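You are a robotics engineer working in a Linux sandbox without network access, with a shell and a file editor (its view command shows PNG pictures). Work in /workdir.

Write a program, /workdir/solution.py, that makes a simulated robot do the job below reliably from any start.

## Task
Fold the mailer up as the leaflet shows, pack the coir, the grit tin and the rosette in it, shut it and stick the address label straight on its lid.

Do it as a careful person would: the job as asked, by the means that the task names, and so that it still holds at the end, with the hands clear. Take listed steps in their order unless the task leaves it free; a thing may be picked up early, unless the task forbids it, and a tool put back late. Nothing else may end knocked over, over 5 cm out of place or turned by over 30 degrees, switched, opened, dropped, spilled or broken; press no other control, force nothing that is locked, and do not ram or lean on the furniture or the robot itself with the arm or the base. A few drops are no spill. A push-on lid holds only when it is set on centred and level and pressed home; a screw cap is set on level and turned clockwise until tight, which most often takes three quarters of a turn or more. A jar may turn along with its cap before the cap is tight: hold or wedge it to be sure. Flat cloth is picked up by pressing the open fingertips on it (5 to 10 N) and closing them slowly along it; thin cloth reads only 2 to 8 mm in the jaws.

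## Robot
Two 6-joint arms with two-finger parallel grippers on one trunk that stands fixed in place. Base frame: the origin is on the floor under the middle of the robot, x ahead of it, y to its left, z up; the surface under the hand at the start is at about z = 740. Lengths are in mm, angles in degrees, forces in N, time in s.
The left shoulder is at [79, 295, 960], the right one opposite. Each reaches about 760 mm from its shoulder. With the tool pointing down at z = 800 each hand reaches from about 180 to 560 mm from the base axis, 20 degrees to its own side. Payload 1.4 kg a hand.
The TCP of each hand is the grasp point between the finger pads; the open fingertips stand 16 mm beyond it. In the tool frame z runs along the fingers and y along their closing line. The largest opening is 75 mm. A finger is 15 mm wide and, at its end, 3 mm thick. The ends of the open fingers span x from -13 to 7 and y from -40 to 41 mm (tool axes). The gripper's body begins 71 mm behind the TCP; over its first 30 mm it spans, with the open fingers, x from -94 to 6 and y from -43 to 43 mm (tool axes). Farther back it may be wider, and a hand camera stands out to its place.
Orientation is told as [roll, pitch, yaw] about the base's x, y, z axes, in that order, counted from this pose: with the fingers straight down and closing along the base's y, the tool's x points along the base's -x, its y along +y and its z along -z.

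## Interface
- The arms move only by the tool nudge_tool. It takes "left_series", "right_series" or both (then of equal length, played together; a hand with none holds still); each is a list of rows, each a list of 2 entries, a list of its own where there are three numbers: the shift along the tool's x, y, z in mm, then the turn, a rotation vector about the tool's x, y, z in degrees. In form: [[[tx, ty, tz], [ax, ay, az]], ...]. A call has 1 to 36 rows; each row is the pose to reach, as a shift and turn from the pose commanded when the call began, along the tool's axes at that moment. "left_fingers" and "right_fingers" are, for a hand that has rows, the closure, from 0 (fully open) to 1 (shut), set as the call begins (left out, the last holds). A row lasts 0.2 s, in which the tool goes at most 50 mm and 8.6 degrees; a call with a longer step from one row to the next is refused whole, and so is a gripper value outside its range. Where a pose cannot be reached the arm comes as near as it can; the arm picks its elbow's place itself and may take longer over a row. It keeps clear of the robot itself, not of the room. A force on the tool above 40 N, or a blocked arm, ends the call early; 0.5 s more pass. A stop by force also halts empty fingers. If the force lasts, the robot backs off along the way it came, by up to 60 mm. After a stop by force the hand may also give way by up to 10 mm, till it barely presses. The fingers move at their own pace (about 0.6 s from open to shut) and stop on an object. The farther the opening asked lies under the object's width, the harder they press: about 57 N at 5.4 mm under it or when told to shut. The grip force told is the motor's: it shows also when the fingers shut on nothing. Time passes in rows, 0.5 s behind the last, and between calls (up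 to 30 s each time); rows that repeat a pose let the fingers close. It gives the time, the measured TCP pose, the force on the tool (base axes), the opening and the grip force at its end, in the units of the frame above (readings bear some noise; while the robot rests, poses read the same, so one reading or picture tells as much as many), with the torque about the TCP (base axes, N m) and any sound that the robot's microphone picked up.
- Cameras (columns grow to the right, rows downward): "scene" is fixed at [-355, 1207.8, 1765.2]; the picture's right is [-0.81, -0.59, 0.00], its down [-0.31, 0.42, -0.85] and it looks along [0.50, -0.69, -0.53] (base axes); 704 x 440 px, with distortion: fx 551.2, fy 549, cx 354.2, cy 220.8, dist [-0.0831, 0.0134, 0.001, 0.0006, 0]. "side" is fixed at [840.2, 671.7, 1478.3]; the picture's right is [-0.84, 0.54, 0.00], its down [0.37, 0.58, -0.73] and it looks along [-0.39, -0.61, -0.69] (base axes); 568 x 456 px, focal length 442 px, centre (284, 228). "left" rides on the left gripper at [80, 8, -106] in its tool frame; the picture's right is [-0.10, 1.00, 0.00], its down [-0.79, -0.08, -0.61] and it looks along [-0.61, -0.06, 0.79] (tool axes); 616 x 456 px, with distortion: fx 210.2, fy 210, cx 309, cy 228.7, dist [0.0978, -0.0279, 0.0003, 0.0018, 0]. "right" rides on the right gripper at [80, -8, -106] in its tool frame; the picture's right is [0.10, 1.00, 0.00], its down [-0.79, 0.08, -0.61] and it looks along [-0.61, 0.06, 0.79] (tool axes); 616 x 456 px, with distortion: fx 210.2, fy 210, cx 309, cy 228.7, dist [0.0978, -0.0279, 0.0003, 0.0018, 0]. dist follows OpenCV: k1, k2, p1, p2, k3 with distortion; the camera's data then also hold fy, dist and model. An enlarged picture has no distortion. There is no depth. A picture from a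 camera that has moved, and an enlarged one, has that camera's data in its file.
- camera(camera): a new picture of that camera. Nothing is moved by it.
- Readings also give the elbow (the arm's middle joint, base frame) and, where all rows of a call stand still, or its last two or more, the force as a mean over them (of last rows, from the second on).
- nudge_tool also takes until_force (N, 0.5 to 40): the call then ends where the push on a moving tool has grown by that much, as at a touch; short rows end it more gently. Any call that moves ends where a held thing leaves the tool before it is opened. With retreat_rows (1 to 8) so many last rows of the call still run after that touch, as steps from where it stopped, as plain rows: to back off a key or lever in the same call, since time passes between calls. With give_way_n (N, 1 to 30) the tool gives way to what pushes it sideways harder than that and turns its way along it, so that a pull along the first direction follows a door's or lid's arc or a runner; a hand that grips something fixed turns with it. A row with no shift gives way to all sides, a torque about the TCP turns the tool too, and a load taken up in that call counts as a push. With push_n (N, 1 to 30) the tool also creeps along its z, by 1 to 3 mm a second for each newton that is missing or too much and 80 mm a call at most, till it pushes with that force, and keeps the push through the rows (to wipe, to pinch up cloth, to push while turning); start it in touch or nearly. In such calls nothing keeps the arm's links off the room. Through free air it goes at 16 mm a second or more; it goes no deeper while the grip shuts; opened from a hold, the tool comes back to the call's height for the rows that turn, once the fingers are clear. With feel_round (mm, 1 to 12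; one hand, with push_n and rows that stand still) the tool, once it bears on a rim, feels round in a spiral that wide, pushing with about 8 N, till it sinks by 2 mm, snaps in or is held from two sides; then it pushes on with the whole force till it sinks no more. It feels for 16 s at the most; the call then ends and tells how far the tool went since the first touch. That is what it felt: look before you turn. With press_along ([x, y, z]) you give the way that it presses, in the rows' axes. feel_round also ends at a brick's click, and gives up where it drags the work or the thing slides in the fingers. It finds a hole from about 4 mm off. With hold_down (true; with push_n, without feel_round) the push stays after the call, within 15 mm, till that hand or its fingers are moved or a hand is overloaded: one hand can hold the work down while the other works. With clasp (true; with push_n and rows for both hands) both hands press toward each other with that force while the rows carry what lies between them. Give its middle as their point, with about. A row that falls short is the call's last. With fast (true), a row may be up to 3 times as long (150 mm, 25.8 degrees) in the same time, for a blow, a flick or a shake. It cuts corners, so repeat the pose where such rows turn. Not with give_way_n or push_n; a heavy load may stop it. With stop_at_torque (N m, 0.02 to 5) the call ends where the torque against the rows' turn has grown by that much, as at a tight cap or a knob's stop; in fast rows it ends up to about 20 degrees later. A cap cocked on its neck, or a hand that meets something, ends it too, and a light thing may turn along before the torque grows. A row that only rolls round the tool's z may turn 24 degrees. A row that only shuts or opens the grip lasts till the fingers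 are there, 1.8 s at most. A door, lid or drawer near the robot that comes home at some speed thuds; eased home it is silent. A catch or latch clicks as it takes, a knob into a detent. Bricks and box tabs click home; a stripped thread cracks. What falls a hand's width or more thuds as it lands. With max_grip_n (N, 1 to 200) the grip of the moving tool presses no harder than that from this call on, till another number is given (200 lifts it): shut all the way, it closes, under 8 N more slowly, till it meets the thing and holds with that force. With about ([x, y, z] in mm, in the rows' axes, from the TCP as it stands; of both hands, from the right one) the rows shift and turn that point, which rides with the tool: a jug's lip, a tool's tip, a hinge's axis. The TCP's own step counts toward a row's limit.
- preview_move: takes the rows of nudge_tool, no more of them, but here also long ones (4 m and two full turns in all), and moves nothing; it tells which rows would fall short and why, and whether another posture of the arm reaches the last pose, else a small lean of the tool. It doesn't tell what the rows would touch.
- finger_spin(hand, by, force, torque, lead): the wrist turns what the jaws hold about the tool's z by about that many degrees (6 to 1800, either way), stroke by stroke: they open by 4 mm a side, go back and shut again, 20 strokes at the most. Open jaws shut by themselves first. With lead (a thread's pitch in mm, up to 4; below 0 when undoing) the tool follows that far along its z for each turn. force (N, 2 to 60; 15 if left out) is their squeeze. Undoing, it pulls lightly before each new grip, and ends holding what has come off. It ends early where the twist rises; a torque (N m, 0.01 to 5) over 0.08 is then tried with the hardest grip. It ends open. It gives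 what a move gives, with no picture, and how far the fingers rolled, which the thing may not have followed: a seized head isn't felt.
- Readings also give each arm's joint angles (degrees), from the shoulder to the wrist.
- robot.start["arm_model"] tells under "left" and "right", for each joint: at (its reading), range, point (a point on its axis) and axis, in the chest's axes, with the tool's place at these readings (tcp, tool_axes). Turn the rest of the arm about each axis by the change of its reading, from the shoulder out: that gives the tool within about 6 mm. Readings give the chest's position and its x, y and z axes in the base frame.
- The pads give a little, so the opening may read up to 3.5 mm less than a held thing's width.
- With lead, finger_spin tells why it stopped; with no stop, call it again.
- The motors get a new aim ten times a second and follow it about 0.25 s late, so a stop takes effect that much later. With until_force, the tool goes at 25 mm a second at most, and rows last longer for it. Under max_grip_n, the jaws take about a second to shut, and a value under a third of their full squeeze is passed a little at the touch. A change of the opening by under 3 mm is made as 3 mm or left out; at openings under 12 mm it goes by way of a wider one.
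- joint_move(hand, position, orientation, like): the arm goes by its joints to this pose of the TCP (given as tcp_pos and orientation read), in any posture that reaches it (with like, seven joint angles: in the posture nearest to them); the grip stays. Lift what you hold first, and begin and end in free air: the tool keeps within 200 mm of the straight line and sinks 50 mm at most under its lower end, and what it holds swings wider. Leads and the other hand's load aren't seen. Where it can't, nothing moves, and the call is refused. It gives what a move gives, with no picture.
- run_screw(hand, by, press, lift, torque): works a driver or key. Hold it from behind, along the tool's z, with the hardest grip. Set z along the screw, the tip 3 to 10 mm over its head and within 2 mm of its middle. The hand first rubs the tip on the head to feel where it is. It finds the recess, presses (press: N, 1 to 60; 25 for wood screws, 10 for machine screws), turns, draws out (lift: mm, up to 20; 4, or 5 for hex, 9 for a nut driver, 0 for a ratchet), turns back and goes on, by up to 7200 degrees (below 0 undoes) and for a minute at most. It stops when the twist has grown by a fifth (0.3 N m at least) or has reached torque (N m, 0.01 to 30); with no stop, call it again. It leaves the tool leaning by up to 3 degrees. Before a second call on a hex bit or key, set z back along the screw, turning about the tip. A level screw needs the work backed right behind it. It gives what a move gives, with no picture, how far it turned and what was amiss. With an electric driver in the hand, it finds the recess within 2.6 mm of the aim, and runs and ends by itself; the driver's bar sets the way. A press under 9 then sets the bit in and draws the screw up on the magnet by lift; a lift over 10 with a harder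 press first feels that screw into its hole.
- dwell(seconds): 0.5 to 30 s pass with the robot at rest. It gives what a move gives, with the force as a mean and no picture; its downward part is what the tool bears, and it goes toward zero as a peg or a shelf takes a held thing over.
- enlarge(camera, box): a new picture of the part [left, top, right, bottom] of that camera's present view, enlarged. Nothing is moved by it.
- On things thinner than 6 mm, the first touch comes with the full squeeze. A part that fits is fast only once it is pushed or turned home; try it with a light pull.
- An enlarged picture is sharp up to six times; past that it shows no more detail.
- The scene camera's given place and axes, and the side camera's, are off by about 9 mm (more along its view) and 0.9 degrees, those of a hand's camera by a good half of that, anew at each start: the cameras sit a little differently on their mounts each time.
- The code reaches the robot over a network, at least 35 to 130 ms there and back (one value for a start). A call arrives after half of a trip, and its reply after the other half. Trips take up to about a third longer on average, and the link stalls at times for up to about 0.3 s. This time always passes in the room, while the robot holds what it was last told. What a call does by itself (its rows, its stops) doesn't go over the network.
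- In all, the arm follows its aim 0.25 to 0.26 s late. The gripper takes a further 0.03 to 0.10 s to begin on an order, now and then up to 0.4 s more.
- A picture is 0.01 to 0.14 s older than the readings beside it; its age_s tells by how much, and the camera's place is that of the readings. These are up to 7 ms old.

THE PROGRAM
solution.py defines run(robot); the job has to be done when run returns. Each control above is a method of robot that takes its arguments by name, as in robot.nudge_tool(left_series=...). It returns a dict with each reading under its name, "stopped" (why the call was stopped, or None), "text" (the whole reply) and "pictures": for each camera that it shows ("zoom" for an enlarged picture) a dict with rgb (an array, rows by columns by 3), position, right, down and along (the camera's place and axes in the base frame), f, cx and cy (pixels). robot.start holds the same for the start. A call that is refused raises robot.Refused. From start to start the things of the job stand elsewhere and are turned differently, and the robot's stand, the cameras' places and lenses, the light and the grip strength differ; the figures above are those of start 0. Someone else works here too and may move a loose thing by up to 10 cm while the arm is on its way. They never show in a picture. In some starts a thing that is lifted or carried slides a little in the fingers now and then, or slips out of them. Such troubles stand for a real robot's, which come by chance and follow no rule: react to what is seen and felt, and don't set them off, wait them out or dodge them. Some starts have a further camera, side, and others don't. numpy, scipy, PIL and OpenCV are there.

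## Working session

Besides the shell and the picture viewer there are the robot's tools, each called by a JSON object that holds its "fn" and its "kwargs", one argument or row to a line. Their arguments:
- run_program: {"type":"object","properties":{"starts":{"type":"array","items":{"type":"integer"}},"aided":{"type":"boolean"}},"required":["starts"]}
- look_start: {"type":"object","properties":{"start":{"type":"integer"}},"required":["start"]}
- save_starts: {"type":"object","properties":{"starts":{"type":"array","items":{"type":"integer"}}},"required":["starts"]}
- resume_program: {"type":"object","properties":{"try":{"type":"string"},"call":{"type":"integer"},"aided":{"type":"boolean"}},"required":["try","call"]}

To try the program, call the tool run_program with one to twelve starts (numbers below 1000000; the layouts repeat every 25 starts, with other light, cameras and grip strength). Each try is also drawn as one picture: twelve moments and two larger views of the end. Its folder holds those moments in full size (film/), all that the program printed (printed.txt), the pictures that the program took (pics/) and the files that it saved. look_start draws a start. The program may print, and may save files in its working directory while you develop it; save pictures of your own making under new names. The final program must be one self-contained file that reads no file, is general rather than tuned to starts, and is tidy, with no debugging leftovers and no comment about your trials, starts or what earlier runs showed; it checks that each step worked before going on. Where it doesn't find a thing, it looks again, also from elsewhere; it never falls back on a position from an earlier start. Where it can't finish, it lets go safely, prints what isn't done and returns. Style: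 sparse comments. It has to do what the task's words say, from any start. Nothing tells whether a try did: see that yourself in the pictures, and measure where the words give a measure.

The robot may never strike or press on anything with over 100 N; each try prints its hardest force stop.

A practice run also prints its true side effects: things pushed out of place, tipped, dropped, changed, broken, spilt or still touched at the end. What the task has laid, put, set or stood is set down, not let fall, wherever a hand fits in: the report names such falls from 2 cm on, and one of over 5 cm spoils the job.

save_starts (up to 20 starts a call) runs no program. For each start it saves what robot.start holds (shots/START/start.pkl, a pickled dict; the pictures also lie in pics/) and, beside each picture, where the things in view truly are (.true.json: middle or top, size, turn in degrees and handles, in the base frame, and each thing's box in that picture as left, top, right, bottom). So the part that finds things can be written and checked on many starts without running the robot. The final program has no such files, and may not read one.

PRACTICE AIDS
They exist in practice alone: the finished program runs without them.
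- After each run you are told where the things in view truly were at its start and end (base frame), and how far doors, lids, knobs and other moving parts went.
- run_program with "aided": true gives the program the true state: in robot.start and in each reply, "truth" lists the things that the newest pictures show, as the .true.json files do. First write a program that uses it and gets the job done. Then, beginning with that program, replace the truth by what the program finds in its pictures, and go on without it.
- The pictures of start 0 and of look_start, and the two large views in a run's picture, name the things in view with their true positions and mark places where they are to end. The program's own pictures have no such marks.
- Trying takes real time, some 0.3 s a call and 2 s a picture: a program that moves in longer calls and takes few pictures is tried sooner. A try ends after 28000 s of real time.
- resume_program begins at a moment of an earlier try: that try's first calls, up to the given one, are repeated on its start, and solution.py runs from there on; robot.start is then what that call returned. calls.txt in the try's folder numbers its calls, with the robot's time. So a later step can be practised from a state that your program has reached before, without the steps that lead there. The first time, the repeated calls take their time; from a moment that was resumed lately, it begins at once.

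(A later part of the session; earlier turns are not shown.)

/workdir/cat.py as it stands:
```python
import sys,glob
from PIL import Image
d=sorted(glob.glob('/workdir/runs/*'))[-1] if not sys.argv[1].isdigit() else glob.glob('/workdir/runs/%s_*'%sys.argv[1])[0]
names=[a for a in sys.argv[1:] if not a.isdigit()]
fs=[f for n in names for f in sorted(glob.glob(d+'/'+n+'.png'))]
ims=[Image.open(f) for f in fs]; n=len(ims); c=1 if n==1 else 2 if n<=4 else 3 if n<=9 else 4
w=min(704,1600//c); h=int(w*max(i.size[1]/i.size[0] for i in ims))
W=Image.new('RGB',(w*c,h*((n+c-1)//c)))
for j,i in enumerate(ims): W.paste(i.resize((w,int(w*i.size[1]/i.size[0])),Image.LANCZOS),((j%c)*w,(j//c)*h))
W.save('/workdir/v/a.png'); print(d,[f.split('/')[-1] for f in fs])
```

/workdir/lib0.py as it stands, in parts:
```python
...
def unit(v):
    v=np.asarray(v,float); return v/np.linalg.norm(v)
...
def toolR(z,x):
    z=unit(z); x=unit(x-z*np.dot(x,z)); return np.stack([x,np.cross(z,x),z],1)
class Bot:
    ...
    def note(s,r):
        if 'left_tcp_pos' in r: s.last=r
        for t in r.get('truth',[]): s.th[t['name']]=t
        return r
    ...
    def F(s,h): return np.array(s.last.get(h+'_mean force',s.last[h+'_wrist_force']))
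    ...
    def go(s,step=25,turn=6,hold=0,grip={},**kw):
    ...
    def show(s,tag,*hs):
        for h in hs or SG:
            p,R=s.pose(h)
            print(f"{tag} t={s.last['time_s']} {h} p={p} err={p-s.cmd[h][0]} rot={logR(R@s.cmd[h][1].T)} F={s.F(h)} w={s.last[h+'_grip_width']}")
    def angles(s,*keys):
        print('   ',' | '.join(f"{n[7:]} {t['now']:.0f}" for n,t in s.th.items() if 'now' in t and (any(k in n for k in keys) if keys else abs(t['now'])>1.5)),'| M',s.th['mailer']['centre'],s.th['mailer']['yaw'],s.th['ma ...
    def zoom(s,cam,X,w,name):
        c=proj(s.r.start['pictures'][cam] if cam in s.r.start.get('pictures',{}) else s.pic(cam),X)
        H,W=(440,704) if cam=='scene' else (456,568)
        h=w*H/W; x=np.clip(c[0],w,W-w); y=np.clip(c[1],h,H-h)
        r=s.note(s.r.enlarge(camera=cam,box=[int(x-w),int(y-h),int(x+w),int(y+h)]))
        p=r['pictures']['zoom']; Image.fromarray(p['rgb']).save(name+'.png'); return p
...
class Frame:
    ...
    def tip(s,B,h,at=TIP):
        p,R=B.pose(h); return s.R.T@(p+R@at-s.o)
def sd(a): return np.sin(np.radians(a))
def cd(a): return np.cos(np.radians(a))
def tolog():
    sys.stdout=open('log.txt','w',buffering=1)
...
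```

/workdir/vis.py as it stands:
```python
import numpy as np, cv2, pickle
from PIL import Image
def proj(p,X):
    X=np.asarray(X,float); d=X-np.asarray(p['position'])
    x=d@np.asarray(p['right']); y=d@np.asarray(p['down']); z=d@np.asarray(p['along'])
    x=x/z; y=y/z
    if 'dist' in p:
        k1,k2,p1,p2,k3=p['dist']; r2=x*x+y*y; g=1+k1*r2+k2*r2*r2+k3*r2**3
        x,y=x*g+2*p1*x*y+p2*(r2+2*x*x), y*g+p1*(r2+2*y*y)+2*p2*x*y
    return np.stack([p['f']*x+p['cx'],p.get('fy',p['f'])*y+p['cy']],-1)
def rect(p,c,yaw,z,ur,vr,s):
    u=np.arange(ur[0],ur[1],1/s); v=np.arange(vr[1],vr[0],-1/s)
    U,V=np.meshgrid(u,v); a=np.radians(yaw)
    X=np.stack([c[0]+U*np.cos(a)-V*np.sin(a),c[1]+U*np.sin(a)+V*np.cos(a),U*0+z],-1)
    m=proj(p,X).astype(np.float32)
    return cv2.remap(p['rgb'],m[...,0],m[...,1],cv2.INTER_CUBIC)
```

View /workdir/v/a.png

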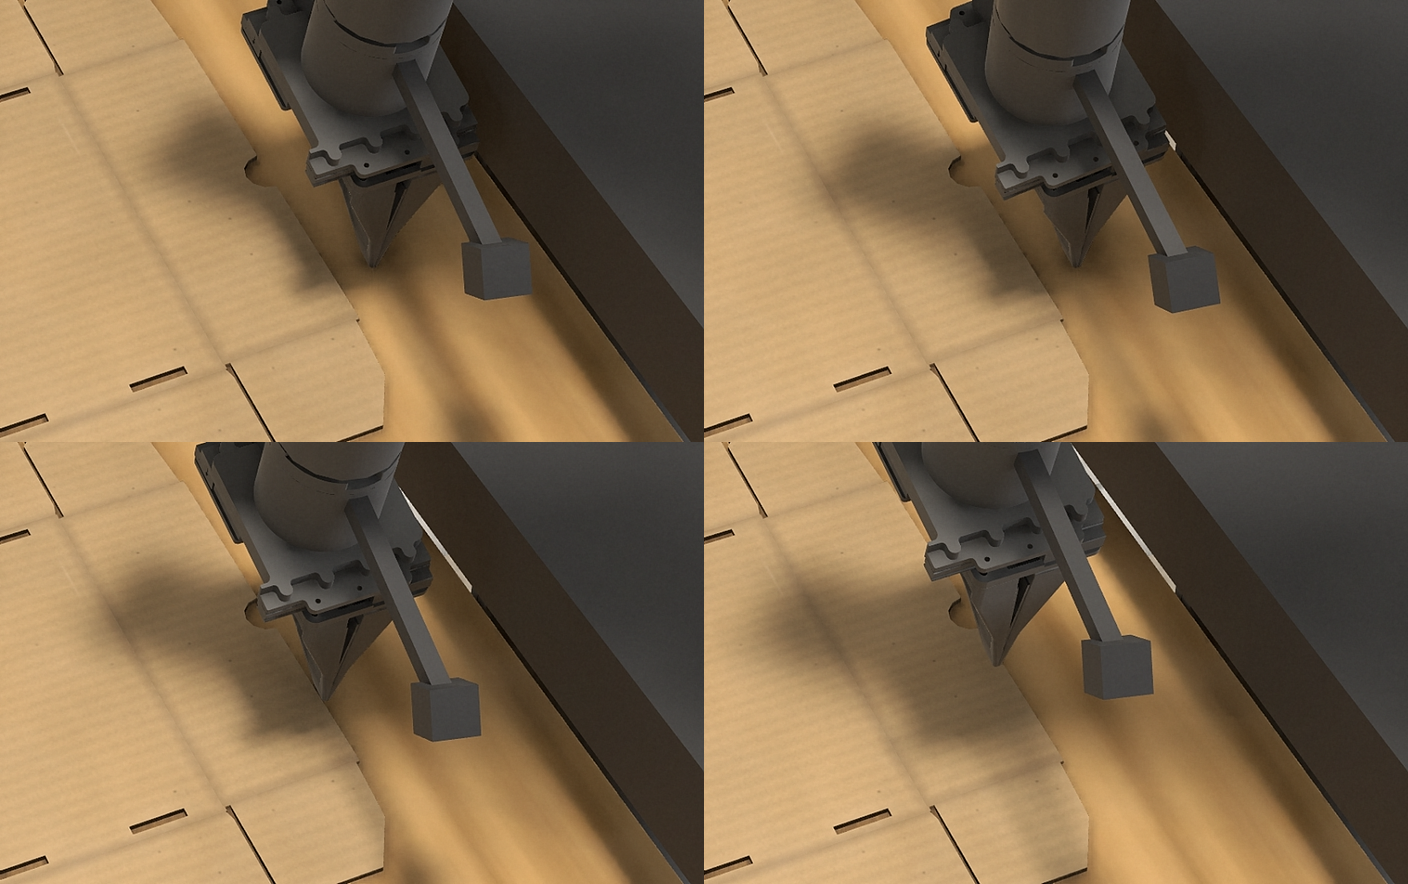

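```bash
cd /workdir; cat runs/011_start15/calls.txt | head -5; cat > solution.py <<'E'
import sys; sys.path.insert(0,'/workdir')
from lib0 import *
def run(robot):
    tolog()
    B=Bot(robot); M=Frame(B)
    hz=(0,.35,-1); hx=(-1,-.5,0)
    lz=(0,-.2,-1); lx=(0,1,0)
    B.go(right=M((30,-80,40),hz,hx),left=M((-144,70,100),lz,lx),grip={'left':1,'right':1},hold=2)
    B.go(right=M((30,-80,-4),hz,hx),hold=3); B.show('hold','right')
    for z in [10,-2]:
        B.go(left=M((-144,70,z),lz,lx),hold=2); print(M.tip(B,'left'),B.F('left'))
    for a in [-136,-128,-120]:
        B.go(left=M((a,70,.5),lz,lx),hold=2); print(a,M.tip(B,'left'),B.F('left'))
    B.zoom('scene',M((-130,70,10))[0],60,'a1'); B.angles()
    for t in [5,10,20,30,45]:
        B.go(left=M((-64-56*cd(t),70,60*sd(t)),lz,lx),hold=2,step=3); print(t,M.tip(B,'left'),B.F('left')); B.angles()
        if t==10: B.zoom('scene',M((-130,70,10))[0],60,'a2')
    B.zoom('scene',M((-130,70,10))[0],60,'a3'); B.angles()
E
```

```text
1 5.2 s nudge_tool
2 6.8 s nudge_tool
3 8.7 s nudge_tool
4 9.9 s nudge_tool
5 10.0 s enlarge
```

{"fn": "run_program", "kwargs": {
  "starts": [15],
  "aided": true
}}

```text
start 15: the program ran to its end; ended at 23 s after 15 calls; force stops 0; side effects: parcel is still touched; picture: runs/012_start15/film.png
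truly, at the start (base frame, mm): mailer middle [368.0, 19.0, 741.0], turned -91.0 degrees; coir middle [482.0, 425.0, 760.0], turned -83.0 degrees; mailer inside top [372.0, 19.0, 743.0], turned -91.0 degrees; grit tin middle [398.0, 415.0, 760.0], turned -83.0 degrees; rosette middle [315.0, 407.0, 766.0], turned -83.0 degrees; address label middle [375.0, -320.0, 815.0], turned -100.0 degrees; mailer right front ear middle [269.0, -109.0, 741.0], turned to -0.0 degrees (shut 90.0, open 0.0); mailer front wall middle [269.0, 20.0, 741.0], turned to 0.0 degrees (shut 90.0, open 0.0); mailer right outer wall middle [366.0, -119.0, 741.0], turned to 0.0 degrees (shut 90.0, open 0.0); mailer right wall top middle [365.0, -157.0, 741.0], turned to 0.0 degrees (shut 90.0, open 0.0); mailer right inner wall middle [365.0, -194.0, 741.0], turned to 0.0 degrees (shut 90.0, open 0.0); mailer left front ear middle [272.0, 149.0, 741.0], turned to -0.0 degrees (shut 90.0, open 0.0); mailer right back ear middle [463.0, -111.0, 741.0], turned to 0.0 degrees (shut 90.0, open 0.0); mailer back wall middle [466.0, 18.0, 741.0], turned to -0.0 degrees (shut 90.0, open 0.0); mailer left outer wall middle [369.0, 157.0, 741.0], turned to 0.0 degrees (shut 90.0, open 0.0); goods board middle [398.0, 415.0, 744.0], turned -83.0 degrees
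truly, at the end (base frame, mm): mailer middle [368.0, 19.0, 741.0], turned -91.0 degrees; coir middle [482.0, 425.0, 760.0], turned -83.0 degrees; mailer inside top [372.0, 19.0, 743.0], turned -91.0 degrees; grit tin middle [398.0, 415.0, 760.0], turned -83.0 degrees; rosette middle [315.0, 407.0, 766.0], turned -83.0 degrees; address label middle [375.0, -320.0, 815.0], turned -100.0 degrees; mailer right outer wall middle [366.0, -119.0, 742.0], turned to 0.0 degrees (shut 90.0, open 0.0); mailer right back ear middle [463.0, -111.0, 742.0], turned to 0.0 degrees (shut 90.0, open 0.0); mailer left front ear middle [273.0, 150.0, 742.0], turned to -0.0 degrees (shut 90.0, open 0.0); mailer right wall top middle [365.0, -156.0, 742.0], turned to -0.0 degrees (shut 90.0, open 0.0); mailer front wall middle [270.0, 21.0, 742.0], turned to 0.0 degrees (shut 90.0, open 0.0); mailer back wall middle [467.0, 18.0, 741.0], turned to 0.0 degrees (shut 90.0, open 0.0); mailer right inner wall middle [365.0, -194.0, 742.0], turned to -0.0 degrees (shut 90.0, open 0.0); mailer right front ear middle [269.0, -108.0, 742.0], turned to 0.0 degrees (shut 90.0, open 0.0); mailer left outer wall middle [370.0, 157.0, 742.0], turned to 0.0 degrees (shut 90.0, open 0.0); mailer left wall top middle [371.0, 195.0, 742.0], turned to -0.0 degrees (shut 90.0, open 0.0)
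truly, parts that move: mailer right front ear turns from 90 (shut) to 0 (open) degrees: -0 at the start, -0 to -0 on the way, 0 at the end; mailer front wall turns from 90 (shut) to 0 (open) degrees: 0 at the start, 0 to 0 on the way, 0 at the end; mailer right outer wall turns from 90 (shut) to 0 (open) degrees: 0 at the start, 0 to 0 on the way, 0 at the end; mailer right wall top turns from 90 (shut) to 0 (open) degrees: 0 at the start, 0 to 0 on the way, -0 at the end; mailer right inner wall turns from 90 (shut) to 0 (open) degrees: 0 at the start, 0 to 0 on the way, -0 at the end; mailer left front ear turns from 90 (shut) to 0 (open) degrees: -0 at the start, -0 to -0 on the way, -0 at the end; mailer right back ear turns from 90 (shut) to 0 (open) degrees: 0 at the start, 0 to 0 on the way, 0 at the end; mailer back wall turns from 90 (shut) to 0 (open) degrees: -0 at the start, -0 to -0 on the way, 0 at the end
```

```bash
cd /workdir; cat $(ls -d runs/* | tail -1)/log.txt | cut -c1-900;  python3 cat.py 'a?'
```

```text
hold t=6.8 right p=[392.3 -68.7 758.7] err=[-5.1 -2.3  7.5] rot=[-0.1  1.6 -0.4] F=[-0.1 -1.4 12.5] w=0.0
[-145.1   72.6   11.1] [-0.8 -0.6  2.2]
[-147.2   74.9   -0.6] [-2.1  2.   9.2]
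-136 [-138.2   71.6    0.8] [-3.2  2.3  2.4]
-128 [-131.5   71.4    1.1] [-4.9  2.5  2.3]
-120 [-130.9   74.2    0.8] [-7.2  2.7  2.5]
     | M [368.0, 19.0, 741.0] -91.0 0
5 [-130.2   73.7    3. ] [-3.   0.  -4.1]
     | M [368.0, 19.0, 741.0] -91.0 0
10 [-120.7   69.6    9. ] [-0.3 -0.9 -3.5]
     | M [368.0, 19.0, 741.0] -91.0 0
20 [-117.7   68.5   19. ] [-0.3 -0.7 -3.8]
     | M [368.0, 19.0, 741.0] -91.0 0
30 [-114.1   69.    29.3] [-0.2 -0.6 -4. ]
     | M [368.0, 19.0, 741.0] -91.0 0
45 [-104.    69.5   40.6] [-0.3 -0.7 -3.6]
     | M [368.0, 19.0, 741.0] -91.0 0
     | M [368.0, 19.0, 741.0] -91.0 0
/workdir/runs/012_start15 ['a1.png', 'a2.png', 'a3.png']
```

```bash
cd /workdir; cat > solution.py <<'E'
import sys; sys.path.insert(0,'/workdir')
from lib0 import *
def run(robot):
    tolog()
    B=Bot(robot); M=Frame(B)
    hz=(0,.6,-1); hx=(-1,-.5,0)
    B.go(right=M((20,60,40),hz,hx),left=M((0,260,120)),grip={'left':1,'right':1},hold=2)
    B.go(right=M((20,60,-5),hz,hx),hold=3); B.show('hold','right')
    k=0
    for g,th in [(0,8),(0,25),(0,40),(1,30),(1,50)]:
        lz=(0,-sd(th),-cd(th)); lx=(-1,0,0); at=np.array([1,0 if g else 37.5,16.])
        P=lambda b,z: M((0,b,z),lz,lx,at)
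        print('grip',g,'tilt',th)
        B.go(left=[P(258,60),P(258,10)],grip={'left':g},hold=2)
        B.go(left=P(258,-2),hold=2); z0=M.tip(B,'left',at)[2]; print(M.tip(B,'left',at),B.F('left'))
        B.go(left=[P(256,z0+1),P(232,z0+.5)],step=6,hold=2); print(M.tip(B,'left',at),B.F('left'))
        B.zoom('scene',M((0,240,10))[0],40,'a%d'%k)
        for z in [5,10,20]:
            B.go(left=P(232,z0+z),hold=2,step=3); print(z,M.tip(B,'left',at),B.F('left'),end=''); B.angles()
        B.zoom('scene',M((0,240,10))[0],40,'b%d'%k); k+=1
        B.go(left=P(270,20),hold=2); B.angles()
E
```

```text
(no output)
```

{"fn": "run_program", "kwargs": {
  "starts": [15],
  "aided": true
}}

```text
start 15: the program ran to its end; ended at 67 s after 47 calls; force stops 0; side effects: parcel is still touched; picture: runs/013_start15/film.png
truly, at the start (base frame, mm): mailer middle [368.0, 19.0, 741.0], turned -91.0 degrees; coir middle [482.0, 425.0, 760.0], turned -83.0 degrees; mailer inside top [372.0, 19.0, 743.0], turned -91.0 degrees; grit tin middle [398.0, 415.0, 760.0], turned -83.0 degrees; rosette middle [315.0, 407.0, 766.0], turned -83.0 degrees; address label middle [375.0, -320.0, 815.0], turned -100.0 degrees; mailer right front ear middle [269.0, -109.0, 741.0], turned to -0.0 degrees (shut 90.0, open 0.0); mailer front wall middle [269.0, 20.0, 741.0], turned to 0.0 degrees (shut 90.0, open 0.0); mailer right outer wall middle [366.0, -119.0, 741.0], turned to 0.0 degrees (shut 90.0, open 0.0); mailer right wall top middle [365.0, -157.0, 741.0], turned to 0.0 degrees (shut 90.0, open 0.0); mailer right inner wall middle [365.0, -194.0, 741.0], turned to 0.0 degrees (shut 90.0, open 0.0); mailer left front ear middle [272.0, 149.0, 741.0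], turned to -0.0 degrees (shut 90.0, open 0.0); mailer right back ear middle [463.0, -111.0, 741.0], turned to 0.0 degrees (shut 90.0, open 0.0); mailer back wall middle [466.0, 18.0, 741.0], turned to -0.0 degrees (shut 90.0, open 0.0); mailer left outer wall middle [369.0, 157.0, 741.0], turned to 0.0 degrees (shut 90.0, open 0.0); goods board middle [398.0, 415.0, 744.0], turned -83.0 degrees
truly, at the end (base frame, mm): mailer middle [367.0, 21.0, 741.0], turned -91.0 degrees; coir middle [482.0, 425.0, 760.0], turned -83.0 degrees; mailer inside top [371.0, 21.0, 743.0], turned -91.0 degrees; grit tin middle [398.0, 415.0, 760.0], turned -83.0 degrees; rosette middle [315.0, 407.0, 766.0], turned -83.0 degrees; address label middle [375.0, -320.0, 815.0], turned -100.0 degrees; mailer left inner wall middle [370.0, 234.0, 742.0], turned to 0.0 degrees (shut 90.0, open 0.0); mailer back wall middle [466.0, 20.0, 741.0], turned to 0.0 degrees (shut 90.0, open 0.0); mailer left outer wall middle [369.0, 159.0, 742.0], turned to 0.0 degrees (shut 90.0, open 0.0); mailer left wall top middle [370.0, 197.0, 742.0], turned to -0.1 degrees (shut 90.0, open 0.0); goods board middle [398.0, 415.0, 744.0], turned -83.0 degrees; mailer left back ear middle [466.0, 149.0, 741.0], turned to 0.0 degrees (shut 90.0, open 0.0); mailer front wall middle [269.0, 22.0, 741.0], turned to 0.0 degrees (shut 90.0, open 0.0); mailer left front ear middle [272.0, 151.0, 742.0], turned to 0.0 degrees (shut 90.0, open 0.0); mailer lid middle [563.0, 19.0, 742.0], turned to -0.0 degrees (shut 90.0, open 0.0); mailer right outer wall middle [366.0, -117.0, 741.0], turned to 0.0 degrees (shut 90.0, open 0.0)
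truly, parts that move: mailer right front ear turns from 90 (shut) to 0 (open) degrees: -0 at the start, -0 to -0 on the way, -0 at the end; mailer front wall turns from 90 (shut) to 0 (open) degrees: 0 at the start, 0 to 0 on the way, 0 at the end; mailer right outer wall turns from 90 (shut) to 0 (open) degrees: 0 at the start, 0 to 0 on the way, 0 at the end; mailer right wall top turns from 90 (shut) to 0 (open) degrees: 0 at the start, 0 to 0 on the way, 0 at the end; mailer right inner wall turns from 90 (shut) to 0 (open) degrees: 0 at the start, 0 to 0 on the way, 0 at the end; mailer left front ear turns from 90 (shut) to 0 (open) degrees: -0 at the start, -0 to -0 on the way, 0 at the end; mailer right back ear turns from 90 (shut) to 0 (open) degrees: 0 at the start, 0 to 0 on the way, 0 at the end; mailer back wall turns from 90 (shut) to 0 (open) degrees: -0 at the start, -0 to -0 on the way, 0 at the end
```

```bash
cd /workdir; cat $(ls -d runs/* | tail -1)/log.txt | cut -c1-900;  python3 cat.py 'b?'
```

```text
hold t=5.7 right p=[384.8  68.4 760.5] err=[-5.  -2.3 11.6] rot=[0.7 2.8 0. ] F=[-2.2 -7.7 16.9] w=0.0
grip 0 tilt 8
[ -2.8 260.2  -0.4] [-2.5  0.9  3.4]
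[ -0.2 244.8   2. ] [-4.9  6.2  1.8]
5 [ -0.2 234.8   3.7] [ 0.5  1.  -3.3]     | M [368.0, 19.0, 741.0] -91.0 0
10 [  1.  234.7   8.3] [ 0.3  0.7 -4. ]     | M [368.0, 19.0, 741.0] -91.0 0
20 [  0.1 234.1  17.1] [ 1.1  0.6 -3.7]     | M [368.0, 19.0, 741.0] -91.0 0
     | M [368.0, 20.0, 741.0] -91.0 0
grip 0 tilt 25
[ -1.8 260.    1.1] [-0.5 -0.7  2.6]
[ -2.5 243.8   0.7] [5.2 6.2 1.4]
5 [ -0.8 244.4   2.9] [ 3.7  4.8 -3.3]     | M [368.0, 20.0, 741.0] -91.0 0
10 [  0.1 234.7   9.6] [ 0.3  0.5 -3.6]     | M [368.0, 20.0, 741.0] -91.0 0
20 [  0.3 234.5  18.6] [ 0.7  0.7 -3.7]     | M [368.0, 20.0, 741.0] -91.0 0
     | M [368.0, 20.0, 741.0] -91.0 0
grip 0 tilt 40
[ -1.3 257.8   1.6] [-2.8  0.1  7.4]
[ -2.1 242.9   1.7] [3.6 9.1 4.9]
5 [ -0.6 242.9   2.2] [ 2.5  7.1 -0.2]     | M [367.0, 20.0, 741.0] -91.0 0
10 [  1.2 234.4   8.9] [ 2.9  2.2 -3.7]     | M [367.0, 20.0, 741.0] -91.0 0
20 [ -0.3 234.9  18.4] [ 1.7  1.  -3.6]     | M [367.0, 20.0, 741.0] -91.0 0
     | M [367.0, 20.0, 741.0] -91.0 0
grip 1 tilt 30
[  0.8 256.5   0.5] [-0.5  0.7  2.9]
[ -0.2 244.6   0.2] [ 3.8 11.7  8.9]
5 [ -0.1 245.    1. ] [ 3.1  7.9 -0.1]     | M [367.0, 21.0, 741.0] -91.0 0
10 [  0.7 234.7   8.2] [ 4.6  1.8 -3. ]     | M [367.0, 21.0, 741.0] -91.0 0
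20 [  0.3 234.3  18. ] [ 3.1  1.1 -3.7]     | M [367.0, 21.0, 741.0] -91.0 0
     | M [367.0, 21.0, 741.0] -91.0 0
grip 1 tilt 50
[ -2.9 258.3   3.4] [-2.6 -0.8  5.3]
[ -3.6 242.8   2.9] [ 2.5 16.7  7. ]
5 [ -2.2 243.    3.2] [ 2.1 12.7  2.8]     | M [367.0, 21.0, 741.0] -91.0 0
10 [  0.5 243.5   3.9] [ 2.1  9.1 -2.7]     | M [367.0, 21.0, 741.0] -91.0 0
20 [  0.5 235.   19.3] [ 3.1  2.2 -4. ]     | M [367.0, 21.0, 741.0] -91.0 0
     | M [367.0, 21.0, 741.0] -91.0 0
/workdir/runs/013_start15 ['b0.png', 'b1.png', 'b2.png', 'b3.png', 'b4.png']
```

```bash
cd /workdir; cat >> lib0.py <<'E'
CAM={'left':dict(position=[80,8,-106],right=unit([-.1,1,0]),down=unit([-.79,-.08,-.61]),along=unit([-.61,-.06,.79]),f=210.2,cx=309,cy=228.7,dist=[.0978,-.0279,.0003,.0018,0]),
     'right':dict(position=[80,-8,-106],right=unit([.1,1,0]),down=unit([-.79,.08,-.61]),along=unit([-.61,.06,.79]),f=210.2,cx=309,cy=228.7,dist=[.0978,-.0279,.0003,.0018,0])}
def hzoom(B,h,at,w,name):
    c=proj(CAM[h],at); hh=w*456/616
    r=B.note(B.r.enlarge(camera=h,box=[int(c[0]-w),int(c[1]-hh),int(c[0]+w),int(c[1]+hh)]))
    p=r['pictures']['zoom']; Image.fromarray(p['rgb']).save(name+'.png'); return p
E
cat > solution.py <<'E'
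import sys; sys.path.insert(0,'/workdir')
from lib0 import *
def run(robot):
    tolog()
    B=Bot(robot); M=Frame(B)
    hz=(0,.6,-1); hx=(-1,-.5,0)
    B.go(right=M((20,60,40),hz,hx),left=M((0,260,120)),grip={'left':1,'right':1},hold=2)
    B.go(right=M((20,60,-5),hz,hx),hold=3); B.show('hold','right')
    for n,g,th,bb in [('a',0,10,222),('b',0,30,228)]:
        lz=(0,-sd(th),-cd(th)); lx=(-1,0,0); at=np.array([1,0 if g else 37.5,16.])
        P=lambda b,z: M((0,b,z),lz,lx,at)
        print('grip',g,'tilt',th)
        B.go(left=[P(258,60),P(258,10)],grip={'left':g},hold=2)
        B.go(left=P(258,-2),hold=2); z0=M.tip(B,'left',at)[2]; print(M.tip(B,'left',at),B.F('left'))
        hzoom(B,'left',at,52,n+'00')
        B.go(left=[P(256,z0+.5),P(bb,z0-1)],step=6,hold=2); print(M.tip(B,'left',at),B.F('left'))
        hzoom(B,'left',at,52,n+'01')
        for k,z in enumerate(np.arange(0,20,1.5)):
            B.go(left=P(bb,z0+z),hold=1,step=3); print(z,M.tip(B,'left',at),B.F('left'),B.th['mailer left inner wall']['now'],B.th['mailer left outer wall']['now'])
            hzoom(B,'left',at,52,n+'%02d'%(k+2))
            if M.tip(B,'left',at)[2]>9: break
        B.go(left=P(270,20),hold=2); B.angles()
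E
```

```text
(no output)
```

{"fn": "run_program", "kwargs": {
  "starts": [15],
  "aided": true
}}

```text
start 15: the program ran to its end; ended at 47 s after 52 calls; force stops 0; side effects: parcel is still touched; picture: runs/014_start15/film.png
truly, at the start (base frame, mm): mailer middle [368.0, 19.0, 741.0], turned -91.0 degrees; coir middle [482.0, 425.0, 760.0], turned -83.0 degrees; mailer inside top [372.0, 19.0, 743.0], turned -91.0 degrees; grit tin middle [398.0, 415.0, 760.0], turned -83.0 degrees; rosette middle [315.0, 407.0, 766.0], turned -83.0 degrees; address label middle [375.0, -320.0, 815.0], turned -100.0 degrees; mailer right front ear middle [269.0, -109.0, 741.0], turned to -0.0 degrees (shut 90.0, open 0.0); mailer front wall middle [269.0, 20.0, 741.0], turned to 0.0 degrees (shut 90.0, open 0.0); mailer right outer wall middle [366.0, -119.0, 741.0], turned to 0.0 degrees (shut 90.0, open 0.0); mailer right wall top middle [365.0, -157.0, 741.0], turned to 0.0 degrees (shut 90.0, open 0.0); mailer right inner wall middle [365.0, -194.0, 741.0], turned to 0.0 degrees (shut 90.0, open 0.0); mailer left front ear middle [272.0, 149.0, 741.0], turned to -0.0 degrees (shut 90.0, open 0.0); mailer right back ear middle [463.0, -111.0, 741.0], turned to 0.0 degrees (shut 90.0, open 0.0); mailer back wall middle [466.0, 18.0, 741.0], turned to -0.0 degrees (shut 90.0, open 0.0); mailer left outer wall middle [369.0, 157.0, 741.0], turned to 0.0 degrees (shut 90.0, open 0.0); goods board middle [398.0, 415.0, 744.0], turned -83.0 degrees
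truly, at the end (base frame, mm): mailer middle [368.0, 20.0, 741.0], turned -91.0 degrees; coir middle [482.0, 425.0, 760.0], turned -83.0 degrees; mailer inside top [372.0, 20.0, 743.0], turned -91.0 degrees; grit tin middle [398.0, 415.0, 760.0], turned -83.0 degrees; rosette middle [315.0, 407.0, 766.0], turned -83.0 degrees; address label middle [375.0, -320.0, 815.0], turned -100.0 degrees; mailer left inner wall middle [370.0, 233.0, 743.0], turned to 1.1 degrees (shut 90.0, open 0.0); mailer back wall middle [466.0, 19.0, 741.0], turned to 0.0 degrees (shut 90.0, open 0.0); mailer left wall top middle [370.0, 196.0, 742.0], turned to 1.0 degrees (shut 90.0, open 0.0); mailer left outer wall middle [369.0, 158.0, 741.0], turned to 0.0 degrees (shut 90.0, open 0.0); mailer left back ear middle [466.0, 148.0, 742.0], turned to 0.0 degrees (shut 90.0, open 0.0); mailer front wall middle [269.0, 21.0, 741.0], turned to 0.0 degrees (shut 90.0, open 0.0); mailer left front ear middle [272.0, 150.0, 742.0], turned to 0.0 degrees (shut 90.0, open 0.0); goods board middle [398.0, 415.0, 744.0], turned -83.0 degrees; mailer lid middle [563.0, 18.0, 742.0], turned to -0.0 degrees (shut 90.0, open 0.0); mailer right outer wall middle [366.0, -118.0, 741.0], turned to 0.0 degrees (shut 90.0, open 0.0)
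truly, parts that move: mailer right front ear turns from 90 (shut) to 0 (open) degrees: -0 at the start, -0 to -0 on the way, -0 at the end; mailer front wall turns from 90 (shut) to 0 (open) degrees: 0 at the start, 0 to 0 on the way, 0 at the end; mailer right outer wall turns from 90 (shut) to 0 (open) degrees: 0 at the start, 0 to 0 on the way, 0 at the end; mailer right wall top turns from 90 (shut) to 0 (open) degrees: 0 at the start, 0 to 0 on the way, 0 at the end; mailer right inner wall turns from 90 (shut) to 0 (open) degrees: 0 at the start, 0 to 0 on the way, 0 at the end; mailer left front ear turns from 90 (shut) to 0 (open) degrees: -0 at the start, -0 to -0 on the way, 0 at the end; mailer right back ear turns from 90 (shut) to 0 (open) degrees: 0 at the start, 0 to 0 on the way, 0 at the end; mailer back wall turns from 90 (shut) to 0 (open) degrees: -0 at the start, -0 to -0 on the way, 0 at the end
```

```bash
cd /workdir; cat $(ls -d runs/* | tail -1)/log.txt | cut -c1-900
```

```text
hold t=5.7 right p=[385.3  68.6 760.6] err=[-4.5 -2.1 11.7] rot=[ 0.4  2.5 -0.2] F=[-1.6 -7.2 17. ] w=0.0
grip 0 tilt 10
[ -2.2 260.5  -0.1] [0.1 0.8 3.7]
[ -2.1 244.    0.9] [-4.4  9.3  1.6]
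0.0 [ -1.9 244.1   1.2] [-5.   8.1  0.5] 0.0 0.1
1.5 [ -1.7 244.1   2. ] [-1.8  7.9 -1.5] 0.0 0.3
3.0 [ -1.5 244.    2.8] [ 0.1  7.8 -3.2] 0.0 0.5
4.5 [ -1.7 244.1   4.1] [ 0.6  7.6 -4.8] 0.0 0.9
6.0 [ -1.4 244.3   5.4] [ 0.8  6.6 -4. ] 0.6 0.9
7.5 [ -1.5 244.2   7.1] [-1.   6.4 -3. ] 1.2 0.9
9.0 [ -1.7 243.7   8.2] [ 0.4  7.2 -2.8] 1.8 0.9
10.5 [ -1.7 243.9   9.7] [-0.1  6.3 -3.4] 2.4 1.0
     | M [368.0, 19.0, 741.0] -91.0 0
grip 0 tilt 30
[ -1.8 259.1   0.7] [-0.6  0.4  5.5]
[ -2.4 255.9  -0.2] [ 3.6 14.5 17. ]
0.0 [ -1.8 253.   -0. ] [-1.9 10.  13.2] 1.0 0.2
1.5 [ -1.7 252.7   0.2] [ 3.5 10.1  9.9] 1.0 0.1
3.0 [ -1.3 243.5   1.1] [0.3 4.8 2.9] 1.0 0.0
4.5 [ -1.1 243.6   1.4] [-5.1  4.4 -0.1] 1.0 0.0
6.0 [ -1.1 243.6   2. ] [ 4.2  5.7 -2.3] 1.0 0.1
7.5 [ -1.2 243.5   2.7] [ 3.8  6.6 -3. ] 1.0 0.4
9.0 [ -1.3 243.6   3.9] [ 2.3  6.6 -4. ] 1.0 0.8
10.5 [ -1.1 243.6   5.4] [ 1.7  5.6 -3.8] 1.0 1.4
12.0 [ -1.1 243.5   6.7] [ 1.3  5.2 -2.7] 1.0 2.0
13.5 [ -1.2 243.3   8.1] [ 0.4  5.  -4.1] 1.0 2.4
15.0 [ -0.9 243.3   9.8] [-0.1  5.9 -3.9] 1.4 2.7
     | M [368.0, 20.0, 741.0] -91.0 0
```

```bash
cd /workdir; cat > solution.py <<'E'
import sys; sys.path.insert(0,'/workdir')
from lib0 import *
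def run(robot):
    tolog()
    B=Bot(robot); M=Frame(B)
    hz=(0,.35,-1); hx=(-1,-.5,0)
    th=8; lz=(sd(th),-.15,-cd(th)); lx=(0,1,0)
    R=toolR(lz,np.array(lx,float)); at=np.array([1,-37.5*np.sign(R[0,1]),16.])
    P=lambda a,z: M((a,70,z),lz,lx,at)
    B.go(right=M((40,-80,40),hz,hx),left=P(-142,100),grip={'left':0,'right':1},hold=2)
    B.go(right=M((40,-80,-4),hz,hx),left=P(-142,10),hold=3); B.show('hold','right')
    B.go(left=P(-142,-2),hold=2); z0=M.tip(B,'left',at)[2]; print(M.tip(B,'left',at),B.F('left'))
    B.go(left=[P(-140,z0+.5),P(-108,z0)],step=6,hold=2); print(M.tip(B,'left',at),B.F('left'))
    fw=lambda: B.th['mailer front wall']['now']
    for a,z in [(-108,4),(-108,8),(-108,12),(-108,18),(-108,26),(-108,35)]:
        B.go(left=P(a,z0+z),hold=1,step=3); print(z,M.tip(B,'left',at),B.F('left'),fw())
    B.go(left=P(-142,30),hold=2); print('free',fw())
    B.go(left=P(-142,100),hold=2)
    lz=(0,-.15,-1)
    Q=lambda a,z: M((a,70,z),lz,lx)
    B.go(left=[Q(-145,100),Q(-145,15)],grip={'left':1},hold=2)
    for way in [[(-110,25)],[(-90,40)],[(-90,40),(-66,50)],[(-66,50),(-45,50)],[(-66,50),(-25,40)],[(-66,50),(-25,40),(-15,20)],[(-66,50),(-25,40),(-12,10)]]:
        B.go(left=[Q(*w) for w in way],step=12,hold=2); print(M.tip(B,'left'),B.F('left'),fw(),end=' ')
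        B.go(left=[Q(*w) for w in way[::-1]]+[Q(-110,40),Q(-135,30)],step=15,hold=1); print('free',fw(),end=' ')
        B.note(robot.dwell(seconds=5)); print('later',fw())
    B.zoom('scene',M((0,0,10))[0],150,'a1'); B.angles()
E
```

```text
(no output)
```

{"fn": "run_program", "kwargs": {
  "starts": [15],
  "aided": true
}}

```text
start 15: the program ran to its end; ended at 100 s after 35 calls; force stops 0; side effects: parcel is still touched; picture: runs/015_start15/film.png
truly, at the start (base frame, mm): mailer middle [368.0, 19.0, 741.0], turned -91.0 degrees; coir middle [482.0, 425.0, 760.0], turned -83.0 degrees; mailer inside top [372.0, 19.0, 743.0], turned -91.0 degrees; grit tin middle [398.0, 415.0, 760.0], turned -83.0 degrees; rosette middle [315.0, 407.0, 766.0], turned -83.0 degrees; address label middle [375.0, -320.0, 815.0], turned -100.0 degrees; mailer right front ear middle [269.0, -109.0, 741.0], turned to -0.0 degrees (shut 90.0, open 0.0); mailer front wall middle [269.0, 20.0, 741.0], turned to 0.0 degrees (shut 90.0, open 0.0); mailer right outer wall middle [366.0, -119.0, 741.0], turned to 0.0 degrees (shut 90.0, open 0.0); mailer right wall top middle [365.0, -157.0, 741.0], turned to 0.0 degrees (shut 90.0, open 0.0); mailer right inner wall middle [365.0, -194.0, 741.0], turned to 0.0 degrees (shut 90.0, open 0.0); mailer left front ear middle [272.0, 149.0, 741.0], turned to -0.0 degrees (shut 90.0, open 0.0); mailer right back ear middle [463.0, -111.0, 741.0], turned to 0.0 degrees (shut 90.0, open 0.0); mailer back wall middle [466.0, 18.0, 741.0], turned to -0.0 degrees (shut 90.0, open 0.0); mailer left outer wall middle [369.0, 157.0, 741.0], turned to 0.0 degrees (shut 90.0, open 0.0); goods board middle [398.0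, 415.0, 744.0], turned -83.0 degrees
truly, at the end (base frame, mm): mailer middle [374.0, 24.0, 741.0], turned -95.0 degrees; coir middle [482.0, 425.0, 760.0], turned -83.0 degrees; mailer inside top [378.0, 23.0, 743.0], turned -95.0 degrees; grit tin middle [398.0, 415.0, 760.0], turned -83.0 degrees; rosette middle [315.0, 407.0, 766.0], turned -83.0 degrees; address label middle [375.0, -320.0, 815.0], turned -100.0 degrees; mailer right outer wall middle [363.0, -114.0, 742.0], turned to 0.0 degrees (shut 90.0, open 0.0); mailer right back ear middle [461.0, -113.0, 742.0], turned to 0.0 degrees (shut 90.0, open 0.0); mailer front wall middle [276.0, 31.0, 742.0], turned to 0.0 degrees (shut 90.0, open 0.0); mailer right wall top middle [360.0, -152.0, 742.0], turned to -0.0 degrees (shut 90.0, open 0.0); mailer left front ear middle [288.0, 160.0, 742.0], turned to -0.0 degrees (shut 90.0, open 0.0); mailer back wall middle [473.0, 16.0, 741.0], turned to 0.0 degrees (shut 90.0, open 0.0); mailer right inner wall middle [357.0, -189.0, 742.0], turned to -0.0 degrees (shut 90.0, open 0.0); mailer right front ear middle [267.0, -97.0, 742.0], turned to 0.0 degrees (shut 90.0, open 0.0); mailer right lid wing middle [561.0, -110.0, 742.0], turned to 0.0 degrees (shut 90.0, open 0.0); mailer left outer wall middle [385.0, 161.0, 742.0], turned to -0.0 degrees (shut 90.0, open 0.0)
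truly, parts that move: mailer right front ear turns from 90 (shut) to 0 (open) degrees: -0 at the start, -0 to -0 on the way, 0 at the end; mailer front wall turns from 90 (shut) to 0 (open) degrees: 0 at the start, 0 to 0 on the way, 0 at the end; mailer right outer wall turns from 90 (shut) to 0 (open) degrees: 0 at the start, 0 to 0 on the way, 0 at the end; mailer right wall top turns from 90 (shut) to 0 (open) degrees: 0 at the start, 0 to 0 on the way, -0 at the end; mailer right inner wall turns from 90 (shut) to 0 (open) degrees: 0 at the start, 0 to 0 on the way, -0 at the end; mailer left front ear turns from 90 (shut) to 0 (open) degrees: -0 at the start, -0 to -0 on the way, -0 at the end; mailer right back ear turns from 90 (shut) to 0 (open) degrees: 0 at the start, 0 to 0 on the way, 0 at the end; mailer back wall turns from 90 (shut) to 0 (open) degrees: -0 at the start, -0 to -0 on the way, 0 at the end
```

```bash
cd /workdir; cat $(ls -d runs/* | tail -1)/log.txt | cut -c1-900
```

```text
hold t=7.2 right p=[403.5 -67.4 759. ] err=[-3.9 -0.8  7.8] rot=[-0.1  1.1 -0.3] F=[-1.5 -3.  13.1] w=0.0
[-145.6   71.6    0.4] [ 0.1 -0.6  7.3]
[-119.    71.5    1. ] [-6.2  3.1  1.8]
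4 [-118.2   72.4    3. ] [-2.8 -0.7 -4.5] 0.0
8 [-110.9   70.1    7.8] [ 0.  -1.8 -3.2] 0.0
12 [-109.    68.4   10.8] [-0.5 -0.6 -3.6] 0.0
18 [-108.3   67.9   16.3] [-0.7 -1.1 -3.8] 0.0
26 [-109.1   68.2   24.3] [ 0.   0.5 -3.8] 0.0
35 [-109.2   68.5   33.9] [ 0.6 -0.2 -3.7] 0.0
free 0.0
  SHORT ["left hand out of reach, approached as far as the arm can: row 5 (row 5: the arm would meet the robot's body; short by 19.0 mm and 0.0 degrees)"]
[-109.1   68.7   23.3] [-2.8  2.5  1.8] 0.0 free 0.0 later 0.0
[-85.3  65.8  38.1] [-3.9  3.   0.8] 0.0 free 0.0 later 0.0
[-60.6  65.5  48.9] [-4.2  3.2  0.8] 0.0 free 0.0 later 0.0
[-40.6  65.9  48.8] [-4.2  2.8  0.8] 0.0 free 0.0 later 0.0
[-21.6  66.4  38.6] [-4.5  3.   1.2] 0.0 free 0.0 later 0.0
[-14.5  68.1  19.4] [-4.8  2.9  1.6] 0.0 free 0.0 later 0.0
[-11.8  68.1   8.3] [-4.5  2.8  1.6] 0.0 free 0.0 later 0.0
     | M [374.0, 24.0, 741.0] -95.0 0
```

```bash
cd /workdir; python3 - <<'E'
s=open('solution.py').read()
s=s.replace("hz=(0,.35,-1); hx=(-1,-.5,0)","hz=(0,.3,-1); hx=(0,-1,0)")
s=s.replace("grip={'left':0,'right':1}","grip={'left':0,'right':0}").replace("M((40,-80,40)","M((75,-50,40)").replace("M((40,-80,-4)","M((75,-50,-7)")
s=s.replace("M((a,70,z)","M((a,50,z)").replace("lz=(0,-.15,-1)\n","lz=(-.15,-.15,-1)\n").replace("Q(-145,100),Q(-145,15)","Q(-140,100),Q(-140,15)")
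open('solution.py','w').write(s)
E
```

```text
(no output)
```

{"fn": "run_program", "kwargs": {
  "starts": [15],
  "aided": true
}}

```text
start 15: the program ran to its end; ended at 83 s after 35 calls; force stops 0; side effects: parcel back is still touched; picture: runs/016_start15/film.png
truly, at the start (base frame, mm): mailer middle [368.0, 19.0, 741.0], turned -91.0 degrees; coir middle [482.0, 425.0, 760.0], turned -83.0 degrees; mailer inside top [372.0, 19.0, 743.0], turned -91.0 degrees; grit tin middle [398.0, 415.0, 760.0], turned -83.0 degrees; rosette middle [315.0, 407.0, 766.0], turned -83.0 degrees; address label middle [375.0, -320.0, 815.0], turned -100.0 degrees; mailer right front ear middle [269.0, -109.0, 741.0], turned to -0.0 degrees (shut 90.0, open 0.0); mailer front wall middle [269.0, 20.0, 741.0], turned to 0.0 degrees (shut 90.0, open 0.0); mailer right outer wall middle [366.0, -119.0, 741.0], turned to 0.0 degrees (shut 90.0, open 0.0); mailer right wall top middle [365.0, -157.0, 741.0], turned to 0.0 degrees (shut 90.0, open 0.0); mailer right inner wall middle [365.0, -194.0, 741.0], turned to 0.0 degrees (shut 90.0, open 0.0); mailer left front ear middle [272.0, 149.0, 741.0], turned to -0.0 degrees (shut 90.0, open 0.0); mailer right back ear middle [463.0, -111.0, 741.0], turned to 0.0 degrees (shut 90.0, open 0.0); mailer back wall middle [466.0, 18.0, 741.0], turned to -0.0 degrees (shut 90.0, open 0.0); mailer left outer wall middle [369.0, 157.0, 741.0], turned to 0.0 degrees (shut 90.0, open 0.0); goods board middle [398.0, 415.0, 744.0], turned -83.0 degrees
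truly, at the end (base frame, mm): mailer middle [372.0, 23.0, 742.0], turned -92.0 degrees; coir middle [482.0, 425.0, 760.0], turned -83.0 degrees; mailer inside top [376.0, 23.0, 743.0], turned -92.0 degrees; grit tin middle [398.0, 415.0, 760.0], turned -83.0 degrees; rosette middle [315.0, 407.0, 766.0], turned -83.0 degrees; address label middle [375.0, -320.0, 815.0], turned -100.0 degrees; mailer right back ear middle [464.0, -110.0, 742.0], turned to 0.2 degrees (shut 90.0, open 0.0); mailer back wall middle [471.0, 19.0, 741.0], turned to -0.0 degrees (shut 90.0, open 0.0); mailer front wall middle [274.0, 28.0, 742.0], turned to -0.0 degrees (shut 90.0, open 0.0); mailer right outer wall middle [367.0, -115.0, 742.0], turned to 0.0 degrees (shut 90.0, open 0.0); mailer left front ear middle [281.0, 156.0, 742.0], turned to -0.0 degrees (shut 90.0, open 0.0); mailer right lid wing middle [563.0, -103.0, 742.0], turned to 0.3 degrees (shut 90.0, open 0.0); mailer lid middle [568.0, 15.0, 742.0], turned to 0.1 degrees (shut 90.0, open 0.0); mailer right wall top middle [365.0, -152.0, 742.0], turned to -0.0 degrees (shut 90.0, open 0.0); mailer left outer wall middle [378.0, 161.0, 742.0], turned to 0.2 degrees (shut 90.0, open 0.0); mailer left wall top middle [380.0, 199.0, 742.0], turned to -0.0 degrees (shut 90.0, open 0.0)
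truly, parts that move: mailer right front ear turns from 90 (shut) to 0 (open) degrees: -0 at the start, -0 to -0 on the way, 0 at the end; mailer front wall turns from 90 (shut) to 0 (open) degrees: 0 at the start, 0 to 0 on the way, -0 at the end; mailer right outer wall turns from 90 (shut) to 0 (open) degrees: 0 at the start, 0 to 0 on the way, 0 at the end; mailer right wall top turns from 90 (shut) to 0 (open) degrees: 0 at the start, 0 to 0 on the way, -0 at the end; mailer right inner wall turns from 90 (shut) to 0 (open) degrees: 0 at the start, 0 to 0 on the way, -0 at the end; mailer left front ear turns from 90 (shut) to 0 (open) degrees: -0 at the start, -0 to -0 on the way, -0 at the end; mailer right back ear turns from 90 (shut) to 0 (open) degrees: 0 at the start, 0 to 0.2 on the way, 0.2 at the end; mailer back wall turns from 90 (shut) to 0 (open) degrees: -0 at the start, -0 to -0 on the way, -0 at the end
```

```bash
cd /workdir; cat $(ls -d runs/* | tail -1)/log.txt | cut -c1-900
```

```text
hold t=7.5 right p=[439.  -38.6 761. ] err=[-3.1 -2.7 12.4] rot=[-1.   0.5 -0.5] F=[-6.5 -4.1 21.3] w=74.5
[-145.    52.2    0.5] [0.1 0.5 7.3]
[-122.5   53.3    0.9] [-7.5  3.5  1.8]
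4 [-122.1   54.6    2.9] [-3.7 -1.4 -4.4] 0.0
8 [-111.7   50.5    7.6] [-0.7 -0.9 -3.4] -0.0
12 [-110.1   49.    10.7] [ 1.2 -2.6 -3.7] -0.0
18 [-109.3   47.8   16.8] [-0.4 -0.7 -3.8] -0.0
26 [-109.4   47.6   24.2] [ 0.3  0.1 -4.8] -0.0
35 [-109.2   48.2   34.4] [-0.4  0.2 -4.2] -0.0
free -0.0
[-108.3   50.4   25.5] [-3.3  3.3  1.3] -0.0 free -0.0 later -0.0
[-87.5  49.6  39.8] [-4.2  3.3  0.8] -0.0 free -0.0 later -0.0
  SHORT ['left hand out of reach, approached as far as the arm can: row 7 (row 7: the arm would meet the other arm; short by 5.0 mm and 0.0 degrees)']
[-67.8  49.4  48.8] [-4.3  3.3  0.8] -0.0 free -0.0 later -0.0
  SHORT ['left hand out of reach, approached as far as the arm can: row 7 (row 7: the arm would meet the other arm; short by 12.0 mm and 0.0 degrees)']
[-68.3  51.5  49.3] [-4.5  3.5  1.5] -0.0   SHORT ['left hand out of reach, approached as far as the arm can: row 1 (row 1: the arm would meet the other arm; short by 11.0 mm and 0.0 degrees)']
free -0.0 later -0.0
  SHORT ['left hand out of reach, approached as far as the arm can: row 1 (row 1: the arm would meet the other arm; short by 3.0 mm and 0.0 degrees)']
[-68.2  51.5  49.4] [-2.3  2.   0.6] -0.0   SHORT ['left hand out of reach, approached as far as the arm can: row 1 (row 1: the arm would meet the other arm; short by 14.0 mm and 0.0 degrees)']
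free -0.0 later -0.0
  SHORT ['left hand out of reach, approached as far as the arm can: row 1 (row 1: the arm would meet the other arm; short by 3.0 mm and 0.0 degrees)']
[-68.1  51.4  49.3] [-2.6  1.5  0.7] -0.0   SHORT ['left hand out of reach, approached as far as the arm can: row 1 (row 1: the arm would meet the other arm; short by 13.0 mm and 0.0 degrees)']
free -0.0 later -0.0
  SHORT ['left hand out of reach, approached as far as the arm can: row 2 (row 2: the arm would meet the other arm; short by 13.0 mm and 0.0 degrees)']
[-68.1  51.4  49.2] [-2.   1.3  0.6] -0.0   SHORT ['left hand out of reach, approached as far as the arm can: row 1 (row 1: the arm would meet the other arm; short by 14.0 mm and 0.0 degrees)']
free -0.0 later -0.0
     | M [372.0, 23.0, 742.0] -92.0 0
```

```bash
cd /workdir; cat > solution.py <<'E'
import sys; sys.path.insert(0,'/workdir')
from lib0 import *
def run(robot):
    tolog()
    B=Bot(robot); M=Frame(B)
    hz=(0,.7,-1); hx=(-1,-.3,0)
    th=10; lz=(sd(th),-.3,-cd(th)); lx=(0,1,0)
    R=toolR(lz,np.array(lx,float)); at=np.array([1,-37.5*np.sign(R[0,1]),16.])
    P=lambda a,z: M((a,40,z),lz,lx,at)
    B.go(right=M((55,10,40),hz,hx),left=P(-142,100),grip={'left':0,'right':1},hold=2)
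    B.go(right=M((55,10,-8),hz,hx),left=P(-142,10),hold=3); B.show('hold','right')
    B.go(left=P(-142,-2),hold=2); z0=M.tip(B,'left',at)[2]; print(M.tip(B,'left',at),B.F('left'))
    B.go(left=[P(-140,z0+.5),P(-92,z0)],step=6,hold=2); print(M.tip(B,'left',at),B.F('left'))
    fw=lambda: B.th['mailer front wall']['now']
    for a,z in [(-92,3),(-92,6),(-92,9),(-94,12),(-98,18),(-104,26),(-108,35)]:
        B.go(left=P(a,z0+z),hold=1,step=3); print(z,M.tip(B,'left',at),B.F('left'),fw())
    B.go(left=P(-142,30),hold=2); print('free',fw()); B.angles()
    if fw()<5: return
    lz=(0,-.5,-1)
    Q=lambda a,z: M((a,60,z),lz,lx)
    B.go(left=[Q(-140,15)],grip={'left':1},hold=2)
    for way in [[(-110,25)],[(-90,40)],[(-90,40),(-66,50)],[(-66,50),(-45,50)],[(-66,50),(-25,40)],[(-66,50),(-25,40),(-15,20)],[(-66,50),(-25,40),(-12,10)]]:
        B.go(left=[Q(*w) for w in way],step=12,hold=2); print(M.tip(B,'left'),B.F('left'),fw(),end=' ')
        B.go(left=[Q(*w) for w in way[::-1]]+[Q(-110,40),Q(-135,30)],step=15,hold=1); print('free',fw(),end=' ')
        B.note(robot.dwell(seconds=5)); print('later',fw())
    B.zoom('scene',M((0,0,10))[0],150,'a1'); B.angles()
E
```

```text
(no output)
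```

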